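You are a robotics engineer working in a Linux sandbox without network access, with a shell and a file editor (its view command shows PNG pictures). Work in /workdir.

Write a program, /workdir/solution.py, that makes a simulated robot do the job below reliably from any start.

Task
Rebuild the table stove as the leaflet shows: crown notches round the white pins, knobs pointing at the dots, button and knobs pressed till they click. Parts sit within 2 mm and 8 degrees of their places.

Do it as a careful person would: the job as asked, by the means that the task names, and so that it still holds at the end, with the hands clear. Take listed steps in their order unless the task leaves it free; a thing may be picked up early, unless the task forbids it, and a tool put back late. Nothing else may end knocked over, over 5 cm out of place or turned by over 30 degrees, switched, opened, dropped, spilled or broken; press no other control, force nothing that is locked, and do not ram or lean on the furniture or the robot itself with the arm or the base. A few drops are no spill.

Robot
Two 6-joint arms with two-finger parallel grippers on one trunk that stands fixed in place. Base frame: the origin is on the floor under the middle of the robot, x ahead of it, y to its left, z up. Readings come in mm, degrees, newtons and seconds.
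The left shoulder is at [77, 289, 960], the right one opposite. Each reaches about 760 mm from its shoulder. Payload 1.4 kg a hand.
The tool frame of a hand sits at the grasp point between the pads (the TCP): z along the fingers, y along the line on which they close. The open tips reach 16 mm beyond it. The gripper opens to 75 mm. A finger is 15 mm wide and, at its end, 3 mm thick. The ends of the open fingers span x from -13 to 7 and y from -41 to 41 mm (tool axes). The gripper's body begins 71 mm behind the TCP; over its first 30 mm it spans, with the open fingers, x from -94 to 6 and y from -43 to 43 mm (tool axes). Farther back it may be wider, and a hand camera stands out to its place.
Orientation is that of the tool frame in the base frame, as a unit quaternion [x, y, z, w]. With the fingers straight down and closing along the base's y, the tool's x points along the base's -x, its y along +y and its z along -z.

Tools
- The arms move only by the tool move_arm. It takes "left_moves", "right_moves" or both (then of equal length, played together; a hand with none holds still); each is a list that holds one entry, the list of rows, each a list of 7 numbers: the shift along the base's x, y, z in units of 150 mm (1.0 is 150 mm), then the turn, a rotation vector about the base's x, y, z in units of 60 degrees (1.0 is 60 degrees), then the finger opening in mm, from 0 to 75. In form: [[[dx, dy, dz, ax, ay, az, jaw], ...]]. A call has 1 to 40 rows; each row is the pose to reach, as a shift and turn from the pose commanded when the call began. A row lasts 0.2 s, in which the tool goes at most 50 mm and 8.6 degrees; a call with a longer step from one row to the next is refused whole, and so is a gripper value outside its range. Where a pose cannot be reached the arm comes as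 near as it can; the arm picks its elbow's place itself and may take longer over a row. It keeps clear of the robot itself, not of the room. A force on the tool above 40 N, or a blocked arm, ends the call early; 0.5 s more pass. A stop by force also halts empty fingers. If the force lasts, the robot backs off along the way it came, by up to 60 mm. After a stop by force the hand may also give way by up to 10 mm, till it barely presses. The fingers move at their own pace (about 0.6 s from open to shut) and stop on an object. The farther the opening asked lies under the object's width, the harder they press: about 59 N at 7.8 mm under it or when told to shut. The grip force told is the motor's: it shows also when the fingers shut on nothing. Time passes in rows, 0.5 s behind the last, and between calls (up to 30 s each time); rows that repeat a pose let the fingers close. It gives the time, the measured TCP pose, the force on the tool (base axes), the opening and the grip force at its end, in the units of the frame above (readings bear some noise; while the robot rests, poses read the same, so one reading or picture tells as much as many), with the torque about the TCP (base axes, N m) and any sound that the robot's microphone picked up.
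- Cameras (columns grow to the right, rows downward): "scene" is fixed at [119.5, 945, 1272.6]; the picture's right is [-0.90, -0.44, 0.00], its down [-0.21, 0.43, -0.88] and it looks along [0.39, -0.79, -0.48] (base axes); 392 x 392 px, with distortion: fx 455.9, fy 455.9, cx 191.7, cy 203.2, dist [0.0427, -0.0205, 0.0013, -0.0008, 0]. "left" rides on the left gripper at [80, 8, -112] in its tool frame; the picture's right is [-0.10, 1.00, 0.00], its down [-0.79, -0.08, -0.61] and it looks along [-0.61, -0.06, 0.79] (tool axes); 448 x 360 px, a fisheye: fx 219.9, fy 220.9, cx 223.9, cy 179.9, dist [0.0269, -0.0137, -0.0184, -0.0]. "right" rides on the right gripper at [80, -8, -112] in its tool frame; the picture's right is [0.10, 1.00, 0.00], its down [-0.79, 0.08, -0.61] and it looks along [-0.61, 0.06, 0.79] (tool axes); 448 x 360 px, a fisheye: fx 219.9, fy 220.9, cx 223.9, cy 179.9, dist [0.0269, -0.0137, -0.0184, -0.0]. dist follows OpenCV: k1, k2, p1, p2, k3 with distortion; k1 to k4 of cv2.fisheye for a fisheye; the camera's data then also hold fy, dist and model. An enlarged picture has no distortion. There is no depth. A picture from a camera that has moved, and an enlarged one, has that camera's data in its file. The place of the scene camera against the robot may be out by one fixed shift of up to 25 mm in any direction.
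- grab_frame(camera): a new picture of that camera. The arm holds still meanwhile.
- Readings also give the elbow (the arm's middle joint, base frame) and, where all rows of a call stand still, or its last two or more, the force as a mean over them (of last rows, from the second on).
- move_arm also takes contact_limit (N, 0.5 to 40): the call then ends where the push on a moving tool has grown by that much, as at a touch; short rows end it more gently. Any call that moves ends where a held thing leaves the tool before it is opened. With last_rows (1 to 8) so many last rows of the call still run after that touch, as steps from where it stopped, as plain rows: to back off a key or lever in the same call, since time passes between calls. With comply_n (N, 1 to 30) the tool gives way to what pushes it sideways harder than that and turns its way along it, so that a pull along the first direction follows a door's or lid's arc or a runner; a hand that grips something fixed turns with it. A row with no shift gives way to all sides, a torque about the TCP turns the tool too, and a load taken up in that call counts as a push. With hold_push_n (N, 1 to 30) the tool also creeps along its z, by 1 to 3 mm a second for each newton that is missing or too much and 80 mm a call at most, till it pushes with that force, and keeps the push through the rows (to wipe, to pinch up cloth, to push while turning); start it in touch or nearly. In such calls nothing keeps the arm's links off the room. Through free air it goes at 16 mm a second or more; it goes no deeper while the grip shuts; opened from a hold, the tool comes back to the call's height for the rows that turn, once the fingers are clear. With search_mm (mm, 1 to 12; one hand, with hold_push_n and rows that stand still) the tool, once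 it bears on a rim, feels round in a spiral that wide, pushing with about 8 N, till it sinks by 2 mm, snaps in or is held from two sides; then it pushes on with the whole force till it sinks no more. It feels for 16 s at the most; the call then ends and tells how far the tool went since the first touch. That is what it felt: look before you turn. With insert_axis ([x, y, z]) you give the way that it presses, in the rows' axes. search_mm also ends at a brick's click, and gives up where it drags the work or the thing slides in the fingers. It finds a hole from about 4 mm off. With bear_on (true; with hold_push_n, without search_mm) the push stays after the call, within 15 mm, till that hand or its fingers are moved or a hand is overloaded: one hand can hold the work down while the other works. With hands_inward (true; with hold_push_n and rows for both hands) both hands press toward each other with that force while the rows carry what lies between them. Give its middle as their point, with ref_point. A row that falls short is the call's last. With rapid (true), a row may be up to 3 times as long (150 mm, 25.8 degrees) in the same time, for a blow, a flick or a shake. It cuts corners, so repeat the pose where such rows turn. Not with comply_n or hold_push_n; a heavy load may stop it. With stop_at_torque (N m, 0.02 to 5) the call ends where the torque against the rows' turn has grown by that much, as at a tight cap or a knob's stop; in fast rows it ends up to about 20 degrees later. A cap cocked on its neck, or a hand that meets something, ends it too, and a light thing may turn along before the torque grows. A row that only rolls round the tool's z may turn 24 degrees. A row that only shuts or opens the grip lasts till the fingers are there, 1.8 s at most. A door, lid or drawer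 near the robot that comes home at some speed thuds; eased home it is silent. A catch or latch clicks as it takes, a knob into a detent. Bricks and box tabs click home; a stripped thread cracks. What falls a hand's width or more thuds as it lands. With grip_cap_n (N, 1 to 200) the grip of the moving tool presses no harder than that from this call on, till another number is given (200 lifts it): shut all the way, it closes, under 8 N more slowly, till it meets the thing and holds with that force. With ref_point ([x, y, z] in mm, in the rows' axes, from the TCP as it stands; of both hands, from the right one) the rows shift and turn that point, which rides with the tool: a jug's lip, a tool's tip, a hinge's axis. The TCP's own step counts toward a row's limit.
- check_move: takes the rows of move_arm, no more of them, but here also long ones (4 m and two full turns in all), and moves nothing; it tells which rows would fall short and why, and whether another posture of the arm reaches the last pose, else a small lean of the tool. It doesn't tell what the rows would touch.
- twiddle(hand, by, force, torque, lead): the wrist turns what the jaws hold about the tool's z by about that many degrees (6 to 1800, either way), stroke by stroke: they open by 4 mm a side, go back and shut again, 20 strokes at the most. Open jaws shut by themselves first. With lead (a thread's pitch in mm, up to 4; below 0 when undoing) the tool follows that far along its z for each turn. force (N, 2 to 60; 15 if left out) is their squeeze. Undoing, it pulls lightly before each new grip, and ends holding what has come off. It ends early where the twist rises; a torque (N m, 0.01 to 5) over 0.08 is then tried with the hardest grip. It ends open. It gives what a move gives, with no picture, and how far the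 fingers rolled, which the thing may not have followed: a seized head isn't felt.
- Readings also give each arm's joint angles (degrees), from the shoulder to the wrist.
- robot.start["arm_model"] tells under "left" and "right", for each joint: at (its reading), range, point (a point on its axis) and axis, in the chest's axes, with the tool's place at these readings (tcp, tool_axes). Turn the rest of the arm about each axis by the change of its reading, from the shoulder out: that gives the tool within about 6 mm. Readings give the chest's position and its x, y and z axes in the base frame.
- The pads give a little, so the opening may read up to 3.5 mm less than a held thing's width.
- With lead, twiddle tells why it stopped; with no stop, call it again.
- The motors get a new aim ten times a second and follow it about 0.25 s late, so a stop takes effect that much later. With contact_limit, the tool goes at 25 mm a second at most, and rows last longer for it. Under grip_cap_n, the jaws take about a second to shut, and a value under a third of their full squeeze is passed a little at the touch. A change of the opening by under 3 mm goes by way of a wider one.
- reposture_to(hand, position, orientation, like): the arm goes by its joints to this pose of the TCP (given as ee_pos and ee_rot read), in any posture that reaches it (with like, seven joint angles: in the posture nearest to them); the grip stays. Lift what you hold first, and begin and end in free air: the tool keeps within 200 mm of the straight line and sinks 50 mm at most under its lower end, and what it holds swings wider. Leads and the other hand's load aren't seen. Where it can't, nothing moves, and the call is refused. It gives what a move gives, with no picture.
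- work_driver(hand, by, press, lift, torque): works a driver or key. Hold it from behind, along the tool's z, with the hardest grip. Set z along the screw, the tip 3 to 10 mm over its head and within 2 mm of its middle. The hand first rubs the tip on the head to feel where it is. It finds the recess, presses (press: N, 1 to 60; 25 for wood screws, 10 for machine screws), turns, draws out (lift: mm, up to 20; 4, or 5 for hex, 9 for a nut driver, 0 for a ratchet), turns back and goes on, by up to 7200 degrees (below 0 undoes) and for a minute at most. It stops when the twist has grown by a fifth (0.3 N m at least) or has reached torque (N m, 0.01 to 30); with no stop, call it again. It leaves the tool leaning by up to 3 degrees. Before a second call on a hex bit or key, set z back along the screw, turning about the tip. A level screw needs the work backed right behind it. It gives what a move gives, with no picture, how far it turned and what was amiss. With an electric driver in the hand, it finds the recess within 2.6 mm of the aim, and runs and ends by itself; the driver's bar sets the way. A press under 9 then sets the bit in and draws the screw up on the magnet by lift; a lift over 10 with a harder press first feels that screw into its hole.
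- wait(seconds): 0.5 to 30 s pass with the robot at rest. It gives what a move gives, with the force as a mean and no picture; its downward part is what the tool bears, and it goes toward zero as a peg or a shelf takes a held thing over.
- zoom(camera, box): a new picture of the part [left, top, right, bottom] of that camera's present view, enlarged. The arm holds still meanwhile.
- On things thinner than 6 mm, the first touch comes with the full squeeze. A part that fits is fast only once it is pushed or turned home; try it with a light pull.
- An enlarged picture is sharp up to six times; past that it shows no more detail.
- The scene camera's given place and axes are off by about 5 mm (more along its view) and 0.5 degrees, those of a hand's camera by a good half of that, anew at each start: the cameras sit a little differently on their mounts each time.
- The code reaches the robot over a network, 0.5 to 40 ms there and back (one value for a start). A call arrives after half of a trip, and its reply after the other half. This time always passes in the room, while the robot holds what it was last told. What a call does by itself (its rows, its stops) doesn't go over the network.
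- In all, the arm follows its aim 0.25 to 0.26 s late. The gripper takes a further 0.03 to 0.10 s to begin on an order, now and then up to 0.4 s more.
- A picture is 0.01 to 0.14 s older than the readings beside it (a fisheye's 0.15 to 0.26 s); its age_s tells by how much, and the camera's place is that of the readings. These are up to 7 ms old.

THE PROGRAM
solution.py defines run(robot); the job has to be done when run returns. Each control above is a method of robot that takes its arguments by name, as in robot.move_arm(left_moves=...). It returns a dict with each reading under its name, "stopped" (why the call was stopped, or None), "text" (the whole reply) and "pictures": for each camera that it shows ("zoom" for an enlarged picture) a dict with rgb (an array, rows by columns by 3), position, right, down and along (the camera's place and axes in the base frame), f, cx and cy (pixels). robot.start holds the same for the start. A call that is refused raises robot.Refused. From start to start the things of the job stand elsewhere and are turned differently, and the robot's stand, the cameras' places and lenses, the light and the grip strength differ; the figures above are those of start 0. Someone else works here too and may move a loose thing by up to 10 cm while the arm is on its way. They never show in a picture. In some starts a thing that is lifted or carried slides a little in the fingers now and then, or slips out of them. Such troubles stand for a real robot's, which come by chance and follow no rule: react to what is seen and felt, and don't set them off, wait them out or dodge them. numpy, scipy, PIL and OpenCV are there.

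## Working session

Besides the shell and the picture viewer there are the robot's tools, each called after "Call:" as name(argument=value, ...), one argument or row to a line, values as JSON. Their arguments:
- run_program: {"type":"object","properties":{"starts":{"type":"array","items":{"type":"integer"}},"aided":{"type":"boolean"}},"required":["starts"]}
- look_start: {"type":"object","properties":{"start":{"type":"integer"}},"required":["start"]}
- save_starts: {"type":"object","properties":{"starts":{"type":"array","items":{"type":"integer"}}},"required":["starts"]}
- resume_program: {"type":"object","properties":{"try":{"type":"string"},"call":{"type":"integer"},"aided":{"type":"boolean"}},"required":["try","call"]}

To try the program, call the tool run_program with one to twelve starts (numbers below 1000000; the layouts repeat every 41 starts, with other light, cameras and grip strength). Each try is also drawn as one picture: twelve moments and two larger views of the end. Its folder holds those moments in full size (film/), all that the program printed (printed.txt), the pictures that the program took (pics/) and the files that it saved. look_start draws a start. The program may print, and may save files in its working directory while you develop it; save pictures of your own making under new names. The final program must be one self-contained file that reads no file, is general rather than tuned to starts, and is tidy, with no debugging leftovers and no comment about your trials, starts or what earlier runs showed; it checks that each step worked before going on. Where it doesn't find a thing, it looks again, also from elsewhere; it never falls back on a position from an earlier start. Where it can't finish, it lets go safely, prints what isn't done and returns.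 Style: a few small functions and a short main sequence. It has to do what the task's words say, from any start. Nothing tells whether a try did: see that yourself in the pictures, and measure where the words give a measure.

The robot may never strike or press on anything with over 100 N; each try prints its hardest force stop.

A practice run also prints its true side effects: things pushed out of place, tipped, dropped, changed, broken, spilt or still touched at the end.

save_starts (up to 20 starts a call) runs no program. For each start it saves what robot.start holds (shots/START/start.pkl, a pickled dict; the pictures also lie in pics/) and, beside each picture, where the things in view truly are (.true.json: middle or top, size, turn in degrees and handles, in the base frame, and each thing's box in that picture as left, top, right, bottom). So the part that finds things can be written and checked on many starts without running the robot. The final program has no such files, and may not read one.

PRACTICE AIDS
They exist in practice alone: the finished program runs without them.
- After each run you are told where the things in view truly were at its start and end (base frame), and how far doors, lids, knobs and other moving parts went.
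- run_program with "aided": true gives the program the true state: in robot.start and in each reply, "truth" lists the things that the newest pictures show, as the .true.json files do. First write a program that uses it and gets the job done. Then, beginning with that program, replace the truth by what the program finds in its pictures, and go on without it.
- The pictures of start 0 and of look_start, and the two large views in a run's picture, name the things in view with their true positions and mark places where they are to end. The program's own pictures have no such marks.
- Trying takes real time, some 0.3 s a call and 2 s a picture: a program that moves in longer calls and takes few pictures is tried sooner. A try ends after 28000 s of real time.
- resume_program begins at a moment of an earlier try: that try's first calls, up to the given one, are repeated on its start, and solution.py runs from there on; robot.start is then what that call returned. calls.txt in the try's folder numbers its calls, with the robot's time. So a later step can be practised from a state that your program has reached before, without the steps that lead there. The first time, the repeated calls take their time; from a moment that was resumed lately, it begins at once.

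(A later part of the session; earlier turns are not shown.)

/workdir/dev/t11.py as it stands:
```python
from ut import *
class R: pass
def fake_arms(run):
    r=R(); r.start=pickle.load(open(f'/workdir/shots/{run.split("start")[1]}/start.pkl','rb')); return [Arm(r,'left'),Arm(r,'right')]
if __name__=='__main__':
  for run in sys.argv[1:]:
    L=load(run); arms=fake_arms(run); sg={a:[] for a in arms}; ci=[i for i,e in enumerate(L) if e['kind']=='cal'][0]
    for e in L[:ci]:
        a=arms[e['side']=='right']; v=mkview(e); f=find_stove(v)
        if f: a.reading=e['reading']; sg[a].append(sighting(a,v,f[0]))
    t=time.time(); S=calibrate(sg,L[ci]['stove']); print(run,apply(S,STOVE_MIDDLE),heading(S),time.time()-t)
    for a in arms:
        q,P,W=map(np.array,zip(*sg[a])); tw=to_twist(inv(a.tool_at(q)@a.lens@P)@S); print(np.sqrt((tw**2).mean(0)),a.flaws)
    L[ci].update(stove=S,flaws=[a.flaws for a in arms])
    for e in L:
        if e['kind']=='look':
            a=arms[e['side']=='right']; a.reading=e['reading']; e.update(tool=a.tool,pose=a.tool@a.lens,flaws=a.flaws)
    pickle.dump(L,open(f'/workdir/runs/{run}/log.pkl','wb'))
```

```bash
cd /workdir/dev; export OMP_NUM_THREADS=1; (python t17.py 0 1 5 7 9 13 15 > o1.txt &  python t17.py 18 19 21 23 26 27 30 > o2.txt; wait); cat o1.txt o2.txt
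```

```text
0 crow:R40/10>L19/1 crow:R30/11>L24/3 ring:R14/5>L19/1 ring:R5/9>L30/6 cap:R14/7>L19/3 cap:R52/26>L30/5 supp:L15/1 supp:L35/8 butt:R5/4>L0/0 knob:L10/0 knob:R5/4>R19/1 39s
1 crow:R25/3 crow:R5/3>L0/0 ring:R5/3>L5/0 ring:R5/3>L5/0 cap:R24/4 cap:L14/1 supp:L5/0 supp:L15/1 knob:L0/0 butt:R50/17~L5/0 knob:L10/1 25s
5 crow:L15/2 crow:R5/3>L5/0 ring:L10/0 ring:L0/0 cap:L6/70 cap:L14/6 supp:L5/0 supp:L10/0 butt:R5/3>L5/0 knob:L0/0 knob:L0/0 22s
7 crow:R19/4>L10/0 crow:R0/4>L10/1 ring:R45/13>L10/0 ring:R50/14>L14/0 cap:L14/1 cap:R5/5>L14/2 supp:L10/0 supp:L30/5 knob:L19/0 butt:R5/3>L5/0 knob:R20/2 33s
9 crow:R40/11>L10/1 crow:R30/10>L35/3 ring:L19/2 ring:R0/9>L35/6 cap:R5/6>L14/2 cap:R5/10>L30/7 supp:L15/1 supp:L25/3 butt:R5/3>L5/0 knob:R5/3>L5/0 knob:R19/1 39s
13 crow:R25/6>L19/1 crow:R45/16>L25/4 ring:R20/6>L14/1 ring:L30/5 cap:R14/6>L19/2 cap:R14/8>L24/4 supp:L15/1 supp:L45/12>L20/2 butt:R5/3>L0/0 knob:L20/2 knob:R14/3 37s
15 crow:L20/2 crow:R5/0 ring:R15/4>L5/0 ring:R40/3 cap:L24/7 cap:R10/5 supp:L0/0 supp:L5/0 knob:L0/1 butt:R0/0 knob:R0/0 15s
18 crow:R25/7>L20/2 crow:R19/6>L10/1 ring:R10/4>L10/1 ring:R14/4>L14/0 cap:L14/4 cap:R50/19>L19/1 supp:L10/0 supp:L20/3 knob:R5/12>L35/8 butt:R5/8>L30/5 knob:L25/4 42s
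19 crow:R35/16>L35/9 crow:R35/8>L5/0 ring:R5/12>L35/9 ring:R10/3>L5/0 cap:R5/14>L35/10 cap:R52/20>L10/0 supp:L44/4 supp:L40/8>L10/0 knob:L30/5 butt:R5/3>L10/0 knob:R0/3>L0/0 46s
21 crow:R20/2 crow:R10/4>L5/0 ring:R40/11>R19/2 ring:R14/4>L5/0 cap:L25/4 cap:R5/4>L15/1 supp:L15/1 supp:L10/0 knob:R5/0 butt:R14/0 knob:R5/3>L0/0 25s
23 crow:R35/7>L0/0 crow:R24/1 ring:L0/0 ring:R14/1 cap:R30/6>L0/1 cap:R19/2 supp:L5/0 supp:L45/10>L0/0 knob:L10/0 butt:R5/3>L0/0 knob:L20/2 22s
26 crow:R5/4>L10/0 crow:R45/12>L14/1 ring:R5/4>L10/0 ring:L14/2 cap:L10/3 cap:R30/7 supp:L5/0 supp:L10/1 butt:R19/1 knob:L14/1 knob:R10/0 22s
27 crow:R25/3 crow:R19/5>L0/0 ring:R25/3 ring:L14/1 cap:R14/6>L5/0 cap:L10/3 supp:L5/0 supp:L25/3 knob:R10/0 butt:R25/3 knob:L94/46~L50/15~R0/3>L5/0 31s
30 crow:R10/4>L5/0 crow:R14/5>L10/0 ring:L10/0 ring:R10/4>L5/0 cap:R50/14>L10/0 cap:L5/2 supp:L10/1 supp:L40/9>L10/0 knob:L30/5 butt:R5/7>L25/4 knob:L5/5>L24/2 41s
```

```bash
cd /workdir && ls && ls src dev | head -150 && wc -l src/* solution.py
```

```text
__pycache__
dev
pics
runs
shots
solution.py
src
start0
v
dev:
build.sh
cal1.py
cal2.py
cal3.py
caps.pkl
dbg0.py
dbg1.py
dbg2.py
dim1.py
dim2.py
dimfit.py
e1.py
e2.py
e3.py
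e4.py
e5.py
e6.py
e7.py
e8.py
e9.py
ed.py
explib.py
explib2.py
fit.py
fr1.py
geo.py
joint.pkl
joint.py
joint2.pkl
kin.py
lay.py
lint.py
mont.py
o1.txt
o2.txt
obs1.pkl
old_views.py
oldv.pkl
parts.py
parts2.py
parts3.py
parts4.py
parts5.py
poses.pkl
res.py
resume.py
sol.py
solold.py
src_017
src_018
src_024
src_026
src_027
src_028
st.py
t1.py
t10.py
t11.py
t12.py
t13.py
t14.py
t15.py
t16.py
t17.py
t18.py
t19.py
t2.py
t20.py
t21.py
t22.py
t23.py
t24.py
t25.py
t26.py
t27.py
t28.py
t3.py
t30.py
t31.py
t32.py
t33.py
t34.py
t35.py
t36.py
t37.py
t38.py
t39.py
t4.py
t40.py
t41.py
t42.py
t43.py
t44.py
t45.py
t46.py
t47.py
t48.py
t49.py
t5.py
t50.py
t51.py
t52.py
t53.py
t54.py
t55.py
t56.py
t57.py
t58.py
t59.py
t6.py
t60.py
t61.py
t62.py
t63.py
t64.py
t65.py
t66.py
t67.py
t68.py
t69.py
t7.py
t70.py
t71.py
t72.py
t73.py
t8.py
t9.py
truths.pkl
ut.py

src:
s1_geo.py
s2_kin.py
s3_shape.py
s4_things.py
s5_view.py
s6_arm.py
s7_cal.py
s8_bench.py
s9a_plan.py
s9b_act.py
   102 src/s1_geo.py
    49 src/s2_kin.py
   105 src/s3_shape.py
   166 src/s4_things.py
   178 src/s5_view.py
   167 src/s6_arm.py
   148 src/s7_cal.py
   375 src/s8_bench.py
   171 src/s9a_plan.py
   391 src/s9b_act.py
  1977 solution.py
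  3829 total
```

```bash
cd /workdir && cp -r src dev/src_029 && cat dev/build.sh && cat dev/dbg0.py && cat src/s1_geo.py src/s2_kin.py src/s3_shape.py src/s4_things.py
```

```text
#!/bin/bash
# usage: build.sh [extra files appended]; makes dev/sol.py (library) and solution.py
cd /workdir; cat src/s*.py > dev/sol.py; cat src/s*.py "$@" > solution.py


# ---- development hooks
import pickle, time, traceback, os, re
np.set_printoptions(precision=2, suppress=True, linewidth=170)
LOG=[]; MOVES=[]; T0=time.time(); LAST={}; CALLS=[0]; BENCH=[]; VIEW=[]
ALL=open('all.txt','w'); say=print
def P(*a): say('%4d %4.0f'%(CALLS[0],LAST.get('clock',0)),*a,file=ALL,flush=True)
def print(*a):
    P(*a)
    if not str(a[0]).startswith('  '): say(CALLS[0],*a)
def wrap(name,owner=None):
    def deco(f):
        old=getattr(owner,name) if owner else globals()[name]
        new=lambda *a,**k:f(old,*a,**k)
        setattr(owner,name,new) if owner else globals().__setitem__(name,new)
    return deco
class Spy:
    def __init__(s,r): s.r=r; s.start=r.start; s.Refused=r.Refused
    def __getattr__(s,n):
        def f(**k):
            o=getattr(s.r,n)(**k); CALLS[0]+=1; LAST.update(o); return o
        return f
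@wrap('look',Arm)
def _(old,self,points):
    v=old(self,points); v.n=len(LOG); v.tool=self.tool
    LOG.append(dict(kind='look',side=self.side,rgb=v.rgb,f=v.focal,c=v.centre,pose=v.pose.copy(),reading=self.reading.copy(),gap=self.gap,flaws=self.flaws.copy(),mount=self.mount,tool=self.tool,tag=traceback.extract_stack()[-3].name,fits=[],call=CALLS[0],white=self.white.copy(),truth=LAST.get('truth'))); VIEW[:]=[v]; return v
def extra(r): return ' | '.join(l for l in r['text'].split('\n') if l.strip() and not l.startswith(('left_','right_','chest','clock','left joints','right joints')))[:230]
@wrap('note',Arm)
def _(old,self,reply):
    old(self,reply); self.force=np.array(reply[self.side+'_contact_force'])
@wrap('play',Arm)
def _(old,self,readings,**o):
    try: r=old(self,readings,**o)
    except Mishap as m: P('  move raised',m,'z %.1f'%self.tool[2,3],'gap',self.gap,extra(LAST)); raise
    d=apart(self.reading,readings[-1]); x=extra(r); MOVES.append(dict(call=CALLS[0],side=self.side,stack=[f.name for f in traceback.extract_stack() if f.name not in ('_','<lambda>')][-4:],cmd=readings[-1],aim=self.aim,reading=self.reading,tool=self.tool,F=self.force,gap=self.gap,stopped=r['stopped']))
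    if r['stopped'] or d[0]>12 or 'hold_push_n' in o or re.search('reach|short|sound|click|thud|heard',x): P('  move',self.side[0],{k:v for k,v in o.items() if k!='insert_axis'},np.array(d),'z %.1f'%self.tool[2,3],'F',self.force,x)
    return r
@wrap('find_stove')
def _(old,view,sides=(1,-1)):
    r=old(view,sides)
    if not r: P('no stove in',view.n)
    return r
def note(view,kind,fit): LOG[view.n]['fits'].append((kind.name,fit.pose,fit.score))
@wrap('track')
def _(old,view,kind,pose,play,*k):
    f=old(view,kind,pose,play,*k); LOG[view.n]['prior']=pose; note(view,kind,f); P('  v%d'%view.n,LOG[view.n]['tag'],'%.2f'%f.score,to_twist(inv(pose)@f.pose).round(1)); return f
@wrap('close_in')
def _(old,view,shape,*a):
    f=old(view,shape,*a)
    if isinstance(shape,Assembly): view.stoves=getattr(view,'stoves',[])+[f]
    return f
@wrap('seat_seen')
def _(old,bench,leg,seat,pose):
    try: return old(bench,leg,seat,pose)
    finally:
        view=VIEW[0]; f=max(view.stoves,key=lambda f:f.score); LOG[view.n]['fits'].append(('stove',f.pose,f.score))
        LOG[view.n].update(part=(seat.kind.name,pose),built=[(p.kind.name,p.seat.pose) for p in bench.parts if p.seat],large=bench.large_side,seat=seat.pose,stove=bench.stove)
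        P('  v%d'%view.n,'stove %.2f'%f.score,to_twist(inv(bench.stove@seat.pose)@f.pose@seat.pose).round(1))
@wrap('identify')
def _(old,bench,view,spot,kinds):
    LOG[view.n].update(spot=spot,kinds=[k.name for k in kinds],state=snapshot(bench)); r=old(bench,view,spot,kinds)
    for k,f in sorted(r,key=lambda c:c[1].score): note(view,k,f)
    P('v%d'%view.n,spot.round(),*(['%s %.2f %s tilt %.0f;'%(k.name,f.score,f.pose[:3,3].round(),lean(f.pose)) for k,f in r] or ['nothing'])); return r
@wrap('move')
def _(old,bench,leg,seat):
    P('LEG',leg.way,leg.part.kind.name,leg.arm.side,'cost %.1f tilt %.0f off %.0f'%(leg.cost,180-lean(leg.grip),norm(apply(leg.grip,leg.part.kind.pinch)[:2])),leg.part.pose[:3,3].round(),'->',leg.goal[:3,3].round()); old(bench,leg,seat)
@wrap('pick')
def _(old,leg):
    try: old(leg)
    finally:
        if leg.held is not None: P('  gap %.1f'%leg.arm.gap,'off',to_twist(leg.grip@leg.held).round(1))
@wrap('misplacement')
def _(old,bench,leg):
    m=old(bench,leg); P('  seated?',leg.part.kind.name,(m/(6,5.5,2.4,4.5,.7)).round(2)); return m
@wrap('colour_share')
def _(old,view,kind,pose):
    c=old(view,kind,pose)
    if traceback.extract_stack()[-3].name=='shows_under': P('  brass %.2f'%c,'px',((view.silhouette(hulls_of(kind,pose))&view.clear)>0).sum(),'facing %.2f'%facing(view,kind,pose))
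    return c
@wrap('review')
def _(old,bench):
    P('REVIEW'); s=bench.stove; old(bench); P('  reviewed',to_twist(inv(s)@bench.stove).round(1))
@wrap('scan')
def _(old,bench,area):
    LOG.append(snapshot(bench)); v=old(bench,area); P('scan',len(v),'views',[k.name for k in bench.missing()][:3]); return v
@wrap('press')
def _(old,arm,target,seat):
    n=CALLS[0]; r=old(arm,target,seat); P('  press',r,'calls',CALLS[0]-n,(arm.tool-target)[:3,3].round(1),'F',arm.force); return r
@wrap('lower')
def _(old,arm,target,*a):
    s=old(arm,target,*a)
    if abs(s)>1.2: P('  lower short %.1f'%s,(arm.tool-target)[:2,3].round(1),'F',arm.force)
    return s
@wrap('insert')
def _(old,arm,target,seat):
    n=CALLS[0]; r=old(arm,target,seat); P('  insert',r,'calls',CALLS[0]-n,(arm.tool-target)[:3,3].round(1),'F',arm.force); return r
def snapshot(b):
    ar=[dict(white=a.white,flaws=a.flaws,jaw=a.jaw,aim=a.aim,mount=a.mount,fisheye={k:(v if k!='rgb' else np.zeros((360,448,0))) for k,v in a.fisheye.items()}) for a in b.arms]
    return dict(kind='state',call=CALLS[0],arms=ar,stove=b.stove,home=b.home,large=b.large_side,boards=list(b.boards),pegs=list(b.pegs),working=b.arms.index(b.working) if b.working else None,
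                parts=[(p.kind.name,p.pose,p.seat.pose if p.seat else None) for p in b.parts])
def restore(robot,st):
    arms=[]
    for side,d in zip(('left','right'),st['arms']):
        a=Arm.__new__(Arm); a.robot,a.side=robot,side; a.foot=np.array([60.,300. if side=='left' else -300.,960.]); a.white=np.ones(3); a.__dict__.update(d); a.sounds=''; arms.append(a)
        if robot: a.note(robot.start)
        else: a.reading=a.aim; a.gap=a.jaw
    b=Bench(arms,st['stove'],st['large']); b.home,b.boards,b.pegs=st['home'],st['boards'],st['pegs']; b.working=None if st['working'] is None else arms[st['working']]
    K={k.name:k for k in KINDS}; seats=b.seats
    b.parts=[Part(K[n],p,None if s is None else min((t for t in seats if t.kind is K[n]),key=lambda t:norm(t.pose-s))) for n,p,s in st['parts']]
    return b
@wrap('plan')
def _(old,bench,part,seat):
    LOG.append(snapshot(bench)); return old(bench,part,seat)
@wrap('survey')
def _(old,bench):
    P('stove',bench.home.round(1),'%.1f'%heading(bench.stove),bench.large_side,'c',[a.flaws[16:].round() for a in bench.arms]); old(bench)
@wrap('run')
def _(old,robot):
    robot=Spy(robot)
    try:
        old(robot)
    except Exception: print(traceback.format_exc()[-900:])
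    finally:
        pickle.dump(LOG,open('log.pkl','wb')); pickle.dump(MOVES,open('moves.pkl','wb')); print('END calls',CALLS[0],'pics',sum(e['kind']=='look' for e in LOG),'real %.0f cpu %.0f'%(time.time()-T0,time.process_time()))
"""Rebuilds the table stove in the leaflet's order: crowns, flame rings, caps, pan supports, button and knobs.

Each arm is first calibrated on pictures of the stove. Every part is then found by fitting its shape to the hand
camera's pictures, measured again in the fingers, set on its seat and checked there. Units: mm, degrees, newtons.
Poses are 4 x 4 matrices; most functions also take arrays of them.
"""
from collections import Counter
from contextlib import suppress
from dataclasses import dataclass, replace
from functools import cached_property
from itertools import product

import cv2
import numpy as np
from numpy.linalg import inv, norm
from scipy.optimize import least_squares
from scipy.spatial.transform import Rotation


# ---------------------------------------------------------------- geometry

def sin(degrees):
    return np.sin(np.radians(degrees))


def cos(degrees):
    return np.cos(np.radians(degrees))


def angle(y, x):
    return np.degrees(np.arctan2(y, x))


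def unit(v):
    return v / (norm(v, axis=-1, keepdims=True) + 1e-12)


def shift(x, y, z):
    pose = np.zeros(np.broadcast(x, y, z).shape + (4, 4)) + np.eye(4)
    pose[..., 0, 3], pose[..., 1, 3], pose[..., 2, 3] = x, y, z
    return pose


def turn(axis, degrees):
    i, j = {"x": (1, 2), "y": (2, 0), "z": (0, 1)}[axis]
    pose = np.zeros(np.shape(degrees) + (4, 4)) + np.eye(4)
    pose[..., i, i] = pose[..., j, j] = cos(degrees)
    pose[..., j, i], pose[..., i, j] = sin(degrees), -sin(degrees)
    return pose


def pose_of(rotation, position):
    pose = shift(*np.moveaxis(np.asarray(position, float), -1, 0))
    pose[..., :3, :3] = rotation.as_matrix()
    return pose


def from_twist(twist):
    """The pose for six numbers: a rotation vector, then a shift."""
    return pose_of(Rotation.from_rotvec(twist[..., :3], degrees=True), twist[..., 3:])


def to_twist(pose):
    return np.concatenate([Rotation.from_matrix(pose[..., :3, :3]).as_rotvec(degrees=True), pose[..., :3, 3]], -1)


def apply(pose, points):
    points = np.asarray(points, float)
    origin = pose[..., :3, 3] if points.ndim == 1 else pose[..., None, :3, 3]
    return points @ np.swapaxes(pose[..., :3, :3], -1, -2) + origin


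def apart(a, b):
    """Distance and angle between two poses."""
    twist = to_twist(inv(a) @ b)
    return norm(twist[3:]), norm(twist[:3])


def lean(pose):
    """Angle between a pose's z axis and the vertical."""
    return np.degrees(np.arccos(np.clip(pose[..., 2, 2], -1, 1)))


def heading(pose):
    return angle(pose[..., 1, 0] - pose[..., 0, 1], pose[..., 0, 0] + pose[..., 1, 1])


def slant(pose):
    """By how much a pose's z axis is off the vertical or the horizontal."""
    return abs((lean(pose) + 45) % 90 - 45)


def matched(pose, like, turns=0):
    """The pose, turned about its axis by steps of a full turn / turns, or freely, to lie nearest to another."""
    step = 360 / turns if turns else 1e-6
    return pose @ turn("z", step * np.round(heading(inv(pose) @ like) / step))


def raised(pose, height):
    return shift(0, 0, height) @ pose


# ---------------------------------------------------------------- the arm's kinematics

UPPER_ARM, FOREARM, ELBOW_OFFSET = 264.0, np.hypot(245, 60), angle(60, 245)
JOINT_LOW = np.array([-140, -80, 29, -85, -84, -115])
JOINT_HIGH = np.array([140, 112, 168, 85, 84, 115])


def forward(foot, joints):
    """Tool pose for the six joint angles of the arm that stands at foot."""
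    swing, shoulder, elbow, wrist, yaw, roll = np.moveaxis(joints, -1, 0)
    forearm, pitch = shoulder + elbow - ELBOW_OFFSET, shoulder + elbow + wrist - 90
    out = 20 + UPPER_ARM * sin(shoulder) + FOREARM * sin(forearm) + 74.2 * cos(pitch)
    up = UPPER_ARM * cos(shoulder) + FOREARM * cos(forearm) - 74.2 * sin(pitch)
    hand = turn("y", pitch) @ turn("z", yaw) @ turn("x", roll) @ turn("y", 90) @ shift(44, 0, 166.2)
    return shift(*foot) @ turn("z", swing) @ shift(out, 0, up) @ hand


def inverse(foot, tool):
    """Joint angles for a tool pose. Beyond its reach the elbow comes out straight, which is outside its limits."""
    x, y, z = np.moveaxis(apply(tool, [-44, 0, -166.2]) - foot, -1, 0)
    swing = angle(y, x)
    hand = turn("z", -swing) @ tool
    pitch, yaw = angle(-hand[..., 2, 2], hand[..., 0, 2]), np.degrees(np.arcsin(np.clip(hand[..., 1, 2], -1, 1)))
    rest = turn("z", -yaw) @ turn("y", -pitch) @ hand
    out, up = np.hypot(x, y) - 20 - 74.2 * cos(pitch), z + 74.2 * sin(pitch)
    cosine = (out ** 2 + up ** 2 - UPPER_ARM ** 2 - FOREARM ** 2) / (2 * UPPER_ARM * FOREARM)
    bend = np.degrees(np.arccos(np.clip(cosine, -1, 1)))
    shoulder = angle(out, up) - angle(FOREARM * sin(bend), UPPER_ARM + FOREARM * cos(bend))
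    elbow = bend + ELBOW_OFFSET
    roll = angle(rest[..., 2, 1], rest[..., 1, 1])
    return np.stack([swing, shoulder, elbow, pitch + 90 - shoulder - elbow, yaw, roll], -1)


def nudge(joints, way):
    """The change of the joints that shifts the tool by a short way, to first order."""
    return (inverse(-0.001 * way, forward(np.zeros(3), joints)) - joints) / 0.001


def sag(flaws, joints):
    """Errors of the joint readings: six offsets, and a give under the arm's weight."""
    _, shoulder, elbow, wrist, yaw, _ = np.moveaxis(joints, -1, 0)
    pitch = shoulder + elbow + wrist - 90
    at_wrist = cos(pitch) * (0.9 + 0.45 * cos(yaw))
    at_elbow = at_wrist + 4.7 * sin(shoulder + elbow - ELBOW_OFFSET)
    at_shoulder = at_elbow + 7.7 * sin(shoulder)
    torques = np.stack([0 * yaw, at_shoulder, at_elbow, at_wrist, -0.45 * sin(pitch) * sin(yaw), 0 * yaw], -1)
    return flaws[:6] + torques * np.r_[0, flaws[6:10], 0]


# ---------------------------------------------------------------- shapes

def circle(x, y, z, radius):
    around = np.arange(0, 360, 22.5)
    return np.c_[x + radius * cos(around), y + radius * sin(around), z + 0 * around]


class Shape:
    """The edges that a camera sees of a thing.

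    bodies: (x, y, profile) of turned solids. A profile is a loop of corners (radius, height), from the bottom outward;
    a corner with a third entry is too soft or dark to show unless it forms the outline.
    marks: lines of points drawn on the thing.  wires: (radius, line of points) of round rods.
    notch: half the width of a cut in the rim on the x axis.
    plate: (points, outward headings, profile) of a straight-sided plate.
    """

    def __init__(self, bodies=(), marks=(), wires=(), notch=0.0, plate=((), (), ())):
        rims, walls, slabs = [np.empty((0, 13))] + [self.rim(*plate, k) for k in range(1, len(plate[2]) - 1)], [], []
        self.hulls = [np.array(line) + [0, 0, r] for r, line in wires]
        for x, y, corners in bodies:
            profile = np.array([corner[:2] for corner in corners], float)
            for k, ((r, z), (dr, dz)) in enumerate(zip(profile, np.roll(profile, -1, 0) - profile)):
                if r > 0:
                    rim = self.rim((x, y), np.linspace(0, 360, int(np.clip(4 * r, 12, 72)), endpoint=False), corners, k)
                    rims.append(rim[(abs(rim[:, 1]) >= notch) | (rim[:, 0] < 0.8 * profile[:, 0].max())])
                self.hulls.append(np.vstack([circle(x, y, z, r), circle(x, y, z + dz, r + dr)]))
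                if r > 0 and dz > 3:
                    walls += [(x, y, r + t * dr, z + t * dz, dr / dz, side)
                              for t in np.linspace(0.2, 0.8, int(dz / 2)) for side in (1, -1)]
            slabs += [(x, y, *slab) for slab in self.slices(profile)]
        self.marks = np.vstack([np.empty((0, 6))] + [self.sample(line, 1.0) for line in marks])
        self.wires = np.vstack([np.empty((0, 7))] + [np.insert(self.sample(line, 3.0), 6, r, 1) for r, line in wires])
        self.rims = np.vstack(rims)
        self.walls, self.slabs = np.reshape(walls, (-1, 6)).T, np.reshape(slabs, (-1, 6)).T
        self.points = np.vstack([self.rims[:, :3], self.wires[:, :3]])
        self.radius, self.height = norm(self.points[:, :2], axis=1).max(), self.points[:, 2].max()
        self.middle = np.array([0, 0, self.height / 2])

    @staticmethod
    def rim(origins, outward, corners, k):
        """A profile's corner along a rim: rows of point, direction, the normals of its two faces, and whether it shows."""
        before, (r, z), after = (np.array(corners[n % len(corners)][:2]) for n in (k - 1, k, k + 1))
        x, y, ones = cos(outward), sin(outward), np.ones(len(outward))
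        faces = [np.c_[up * x, up * y, -out * ones] for out, up in ((r, z) - before, after - (r, z))]
        return np.c_[origins + r * np.c_[x, y], z * ones, -y, x, 0 * ones, faces[0], faces[1], ones * (len(corners[k]) == 2)]

    @staticmethod
    def sample(line, gap):
        """Points along a line, each with the line's direction."""
        line = np.array(line, float)
        return np.array([np.r_[a + (b - a) * (k + 0.5) / n, unit(b - a)] for a, b in zip(line, line[1:])
                         for n in [max(1, round(norm(b - a) / gap))] for k in range(n)])

    @staticmethod
    def slices(profile):
        """Flat rings (inner and outer radius, bottom, top) that fill a turned solid."""
        (r0, z0), (r1, z1) = profile.T, np.roll(profile, -1, 0).T
        levels = np.unique(z0)
        for low, high in zip(levels, levels[1:]):
            k = (z0 < (low + high) / 2) != (z1 < (low + high) / 2)
            radii = np.array([np.sort(r0[k] + (z - z0[k]) / (z1[k] - z0[k]) * (r1[k] - r0[k])) for z in (low, high)])
            yield radii[:, 0].max() + 0.05 if radii[:, 0].any() else -1, radii[:, -1].min() - 0.05, low + 0.02, high - 0.02

    def hidden(self, points, eye):
        x, y, inner, outer, low, high = self.slabs
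        ray = eye - points + 1e-6
        x, y, dx, dy = points[:, :1] - x, points[:, 1:2] - y, ray[:, :1], ray[:, 1:2]
        a, b = (low - points[:, 2:]) / ray[:, 2:], (high - points[:, 2:]) / ray[:, 2:]
        enter, leave = np.maximum(np.minimum(a, b), 0), np.minimum(np.maximum(a, b), 1)
        nearest = np.clip(-(x * dx + y * dy) / (dx * dx + dy * dy), enter, leave)
        r0, r1, r = ((x + t * dx) ** 2 + (y + t * dy) ** 2 for t in (enter, leave, nearest))
        return ((leave > enter) & (r < outer * abs(outer)) & (np.maximum(r0, r1) > inner * abs(inner))).any(1)

    def edges(self, eye):
        """The edges and outlines seen from eye: rows of point, direction, and which side is the lighter one, if known."""
        x, y, r, z, slope, side = self.walls
        grazing = (r + slope * (eye[2] - z)) / np.hypot(eye[0] - x, eye[1] - y)
        a = angle(eye[1] - y, eye[0] - x) + side * np.degrees(np.arccos(np.clip(grazing, -1, 1)))
        walls = np.c_[x + r * cos(a), y + r * sin(a), z, slope * cos(a), slope * sin(a), 1 + 0 * a][abs(grazing) < 0.95]
        across = unit(np.cross(self.wires[:, 3:6], eye - self.wires[:, :3])) * self.wires[:, 6:]
        wires = [np.insert(self.wires[:, :6] + side * np.c_[across, 0 * across], 6, -side, 1) for side in (1, -1)]
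        before, after = (((eye - self.rims[:, :3]) * self.rims[:, k:k + 3]).sum(1) > 0 for k in (6, 9))
        rims = self.rims[np.where(self.rims[:, 12], before | after, before != after), :6]
        edges = np.vstack([np.insert(np.vstack([rims, walls, self.marks]), 6, 0, 1), *wires])
        return edges[~self.hidden(edges[:, :3], eye)]


class Assembly:
    """The edges of several things, each a shape and a pose, as far as they lie within span of a middle."""
    radius = 25.0

    def __init__(self, members, middle, span):
        self.members, self.middle, self.span = members, middle, span

    def edges(self, eye):
        edges = [shape.edges(apply(inv(pose), eye)) for shape, pose in self.members]
        edges = np.vstack([np.c_[apply(pose, own[:, :3]), own[:, 3:6] @ pose[:3, :3].T, own[:, 6]]
                           for own, (_, pose) in zip(edges, self.members)])
        edges = edges[norm(edges[:, :2] - self.middle[:2], axis=1) < self.span]
        for shape, pose in self.members:
            edges = edges[~shape.hidden(apply(inv(pose), edges[:, :3]), apply(inv(pose), eye))]
        return edges


# ---------------------------------------------------------------- the things of the job

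TABLE, BOARD, STOVE_TOP = 740.0, 748.0, 802.0
BURNER_Y, SOCKET, STEM_X = 88.0, 45.0, -115.0
SOCKETS = np.array([(x * SOCKET, side * BURNER_Y + y * SOCKET, 3.5) for side in (1, -1) for x in (1, -1) for y in (1, -1)])
SOFT = None


def peg(radius, height, chamfer):
    return [(0, 0), (radius, 0), (radius, height - chamfer, SOFT), (radius - chamfer, height, SOFT), (0, height)]


def stove_shape(large_side):
    """The bare stove. Its frame lies on the top between the burners, with x toward the white pins."""
    bodies = [(x, y, [(0, 0), (7.3, 0), (7.3, 5.1, SOFT), (0, 5.1)]) for x, y, _ in SOCKETS]
    for side, radius, bore, pin in ((large_side, 21, 11.25, 25.1), (-large_side, 15.95, 8.3, 20.1)):
        y = side * BURNER_Y
        base = [(0, 0), (radius, 0), (radius, 13.1), (radius - 0.5, 13.6), (bore + 1.2, 13.6), (bore, 12.4),
                (bore, 1, SOFT), (0, 1)]
        bodies += [(0, y, [(0, -1), (46.95, 0), (0, 0)]), (0, y, base), (pin, y, peg(1.8, 25, 1)),
                   (STEM_X, y, peg(2.9, 10.6, 1.2)), (-90.45, y, [(0, -1), (2.8, 0.1), (0, 0.1)])]
    border = np.array([(x, y, way) for x, way in ((-147.95, 180), (92.25, 0)) for y in range(-168, 169, 4)]
                      + [(x, y, way) for y, way in ((-180, -90), (180, 90)) for x in range(-136, 82, 4)])
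    edge = [(-9, -8.2), (-0.8, -8.2, SOFT), (0, -7.4, SOFT), (0, -4, SOFT), (-1.2, -1.2, SOFT), (-4, 0, SOFT), (-9, 0)]
    return Shape(bodies + [(STEM_X, 0, peg(2.9, 10.6, 1.2))], plate=(border[:, :2], border[:, 2], edge))


def crown_shape(rim, spigot, hub, hole):
    profile = [(hole, 0), (spigot - 1.2, 0), (spigot, 1.2, SOFT), (spigot, 12, SOFT), (rim - 1, 12), (rim, 13), (rim, 20),
               (rim - 1, 21), (hub, 21, SOFT), (hub, 24.5), (hub - 1, 25.5), (hole, 25.5)]
    notch = [(rim - 1.2, 3, 21.05), (rim - 8, 3, 21.05), (rim - 8, -3, 21.05), (rim - 1.2, -3, 21.05)]
    return Shape([(0, 0, profile)], [notch], notch=3.3)


def ring_shape(rim, hole):
    return Shape([(0, 0, [(hole + 0.8, 0, SOFT), (rim - 0.5, 0, SOFT), (rim, 0.45), (rim, 10.55), (rim - 0.5, 11.05), (hole + 0.8, 11.05),
                          (hole, 10.25), (hole, 0.8)])])


def cap_shape(rim, spigot):
    dome = [(0.7 * rim, 11, SOFT), (0.35 * rim, 11.8, SOFT), (0, 12)]
    return Shape([(0, 0, [(0, 0), (spigot - 1, 0), (spigot, 1), (spigot, 5.5, SOFT), (rim, 5.5), (rim, 10)] + dome)])


def support_shape():
    legs = [(2.75, [(x, y, 0), (x, y, 49.2), (0.47 * x, 0.47 * y, 50)]) for x in (SOCKET, -SOCKET) for y in (SOCKET, -SOCKET)]
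    return Shape(wires=legs + [(2.8, [(63.65 * cos(a), 63.65 * sin(a), 19.9) for a in range(0, 361, 15)])])


def knob_shape():
    pointer = [(1, 1.2, 21.5), (13, 1.2, 21.5), (13, -1.2, 21.5), (1, -1.2, 21.5), (1, 1.2, 21.5)]
    profile = [(0, 10), (3.3, 10, SOFT), (3.3, 1.1, SOFT), (4.4, 0), (16.95, 0), (16.95, 4), (14.95, 6.1), (14, 18, SOFT),
               (12.45, 21), (0, 21)]
    return Shape([(0, 0, profile)], [pointer])


def button_shape():
    groove = [(9.02 * cos(a), 9.02 * sin(a), 12.2) for a in range(0, 361, 15)]
    profile = [(0, 10), (3.3, 10, SOFT), (3.3, 0), (8.57, 0, SOFT), (8.97, 0.4, SOFT), (8.97, 14.9, SOFT), (7, 17.05), (0, 17.05)]
    return Shape([(0, 0, profile)], [groove])


@dataclass(eq=False)
class Kind:
    name: str
    shape: Shape
    colour: str
    width: float    # between the fingers
    waist: float    # height at which it is gripped
    turns: int      # in how many headings it fits its seat; 0 for any
    rests: tuple    # the leans at which it can lie
    count: int = 1
    pinch: tuple = (3, 0, 12)   # the point of the tool that goes to the waist

    @property
    def spin_leeway(self):
        """How far a fit may turn the part about its axis. A notch or pointer is too small to be found that way."""
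        return 6 if self.turns > 1 else 0.03


CROWNS = [Kind("large crown", crown_shape(28.95, 11, 14.95, 7.95), "grey", 58, 15, 1, (0, 180)),
          Kind("small crown", crown_shape(23.95, 8, 9.95, 4.95), "grey", 48, 15, 1, (0, 180))]
RINGS = [Kind("large flame ring", ring_shape(21.45, 15.45), "brass", 42, 7.2, 0, (0, 90)),
         Kind("small flame ring", ring_shape(16.47, 10.46), "brass", 32, 7.2, 0, (0, 90))]
CAPS = [Kind("large cap", cap_shape(26.05, 14.9), "black", 52, 7.2, 0, (0, 180)),
        Kind("small cap", cap_shape(21, 9.9), "black", 42, 7.2, 0, (0, 180))]
SUPPORT = Kind("pan support", support_shape(), "black", 5.6, 45, 4, (0,), 2, (0, 0, 0))
KNOB = Kind("knob", knob_shape(), "black", 28, 12, 1, (0, 90, 180), 2)
BUTTON = Kind("button", button_shape(), "red", 18, 10, 0, (0, 90, 180))
KINDS = CROWNS + RINGS + CAPS + [SUPPORT, KNOB, BUTTON]


def finger_hulls(gap):
    """Corner points, in the tool frame, of convex pieces that enclose the fingers and the gripper's body."""
    levels = [(16.5, -1.5, 3.2), (-14, -16, 9), (-45, -42, 22), (-66, -75, 28)]
    rings = {side: [[(x, side * (gap / 2 + y), z) for x in (7.5, back) for y in (0, thick)] for z, back, thick in levels]
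             for side in (1, -1)}
    body = [(x, y, z) for x in (8, -94) for y in (-65, 65) for z in (-64, -110)]
    return [np.array(a + b) for ring in rings.values() for a, b in zip(ring, ring[1:])] + [np.array(body)]


def hand_points(gap):
    """Points on the hand's outside, in the tool frame, too close for a wire to pass. The first fourteen are the fingertips."""
    levels = [(16, 3), (9, 2), (2, 2)] + [(z, 3 - z // 20 if z % 12 == 2 else 1) for z in range(-2, -59, -4)]
    finger = [(x, 1.5 + 0.26 * (16 - z) * min((16 - z) / 30, 1), z)
              for z, count in levels for x in np.linspace(-1 - 0.93 * (16 - z), 7, count)]
    fingers = [(x, side * (gap / 2 + y), z) for x, y, z in finger for side in (1, -1)]
    body = [(x, y, -71 if x > -100 else -62) for x in (-103, *range(-74, 7, 20)) for y in range(-50, 51, 20)]
    wrist = [(-44 + x, y, z) for z in (-120, -180, -240) for x, y in ((40, 0), (0, 42), (0, -42), (-60, 0))]
    camera = [(x, y, z) for x, z in ((89, -104), (70, -119), (104, -124)) for y in (-20, 0, 20)] + [(35, 0, -122)]
    return np.array(fingers + body + wrist + camera, float)


EYE = (80, 0, -112)
HAND_BALLS = np.array([(-43, 0, -73, 82), (89, 0, -118, 29), (-10, 36, -17, 32), (-10, -36, -17, 32)])   # middle, radius


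def block(x0, x1, y0, y1, top):
    return np.array([(x0, y0, top), (x1, y0, top), (x1, y1, top), (x0, y1, top)], float)


ROBOT_BASE = [block(0, 165, -420, 420, 850), block(0, 120, 245, 355, 1020), block(0, 120, -355, -245, 1020)]


def surroundings(x, y, doubt=0, parts=()):
    """What stands round a stove whose box is at x, y: the robot's base, the leaflet that leans back, and the walls.

    parts: (x, y, radius) of loose things. The leaflet's place is known only roughly, but it ends short of them.
    """
    beside = [(at - y, radius + 18) for ahead, at, radius in parts if ahead + radius + 18 > x + 145]
    right = max([-258 - doubt] + [at + room for at, room in beside if at < -200])
    left = min([198 + doubt] + [at - room for at, room in beside if at > 150])
    leaflet = [block(x + 145 + 0.55 * z, x + 420, y + right, y + left, TABLE + z + 14) for z in range(0, 266, 14)]
    return ROBOT_BASE + leaflet + [block(0, 960, -800, y - 730 + doubt / 2, 2000), block(x + 420, 960, -800, 800, 2000)]


class Terrain:
    """A height map, in cells of 2 mm, of all that the hand has to keep off.

    Each obstacle is a set of points, whose hull and top count. They stand on the ground, a height or a map of heights.
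    """
    SIZE = (480, 800)

    def __init__(self, obstacles, ground=TABLE):
        heights = np.zeros(self.SIZE, np.float32)
        for points in sorted(obstacles, key=lambda points: points[:, 2].max()):
            cv2.fillConvexPoly(heights, cv2.convexHull(self.cells(points)[:, ::-1].copy()), float(points[:, 2].max()))
        self.heights = np.maximum(heights, ground).astype(np.float32)
        self.widened = {margin: cv2.dilate(self.heights, disc(margin + 1)) for margin in (2, 6, 16)}

    @classmethod
    def cells(cls, points):
        return np.clip(np.round((points[..., :2] + [0, 800]) / 2), 0, np.array(cls.SIZE) - 1).astype(np.int32)

    @classmethod
    def places(cls, height):
        return np.stack(np.broadcast_arrays(*(2.0 * np.indices(cls.SIZE) - [[[0]], [[800]]]), height), -1)

    def depth(self, points, margin):
        """How deep points lie in the obstacles, these being widened by a margin of 2, 6 or 16 mm."""
        i, j = np.moveaxis(self.cells(points), -1, 0)
        return self.widened[margin][i, j] - points[..., 2]


def disc(diameter):
    return cv2.getStructuringElement(cv2.MORPH_ELLIPSE, (int(diameter) | 1,) * 2)
```

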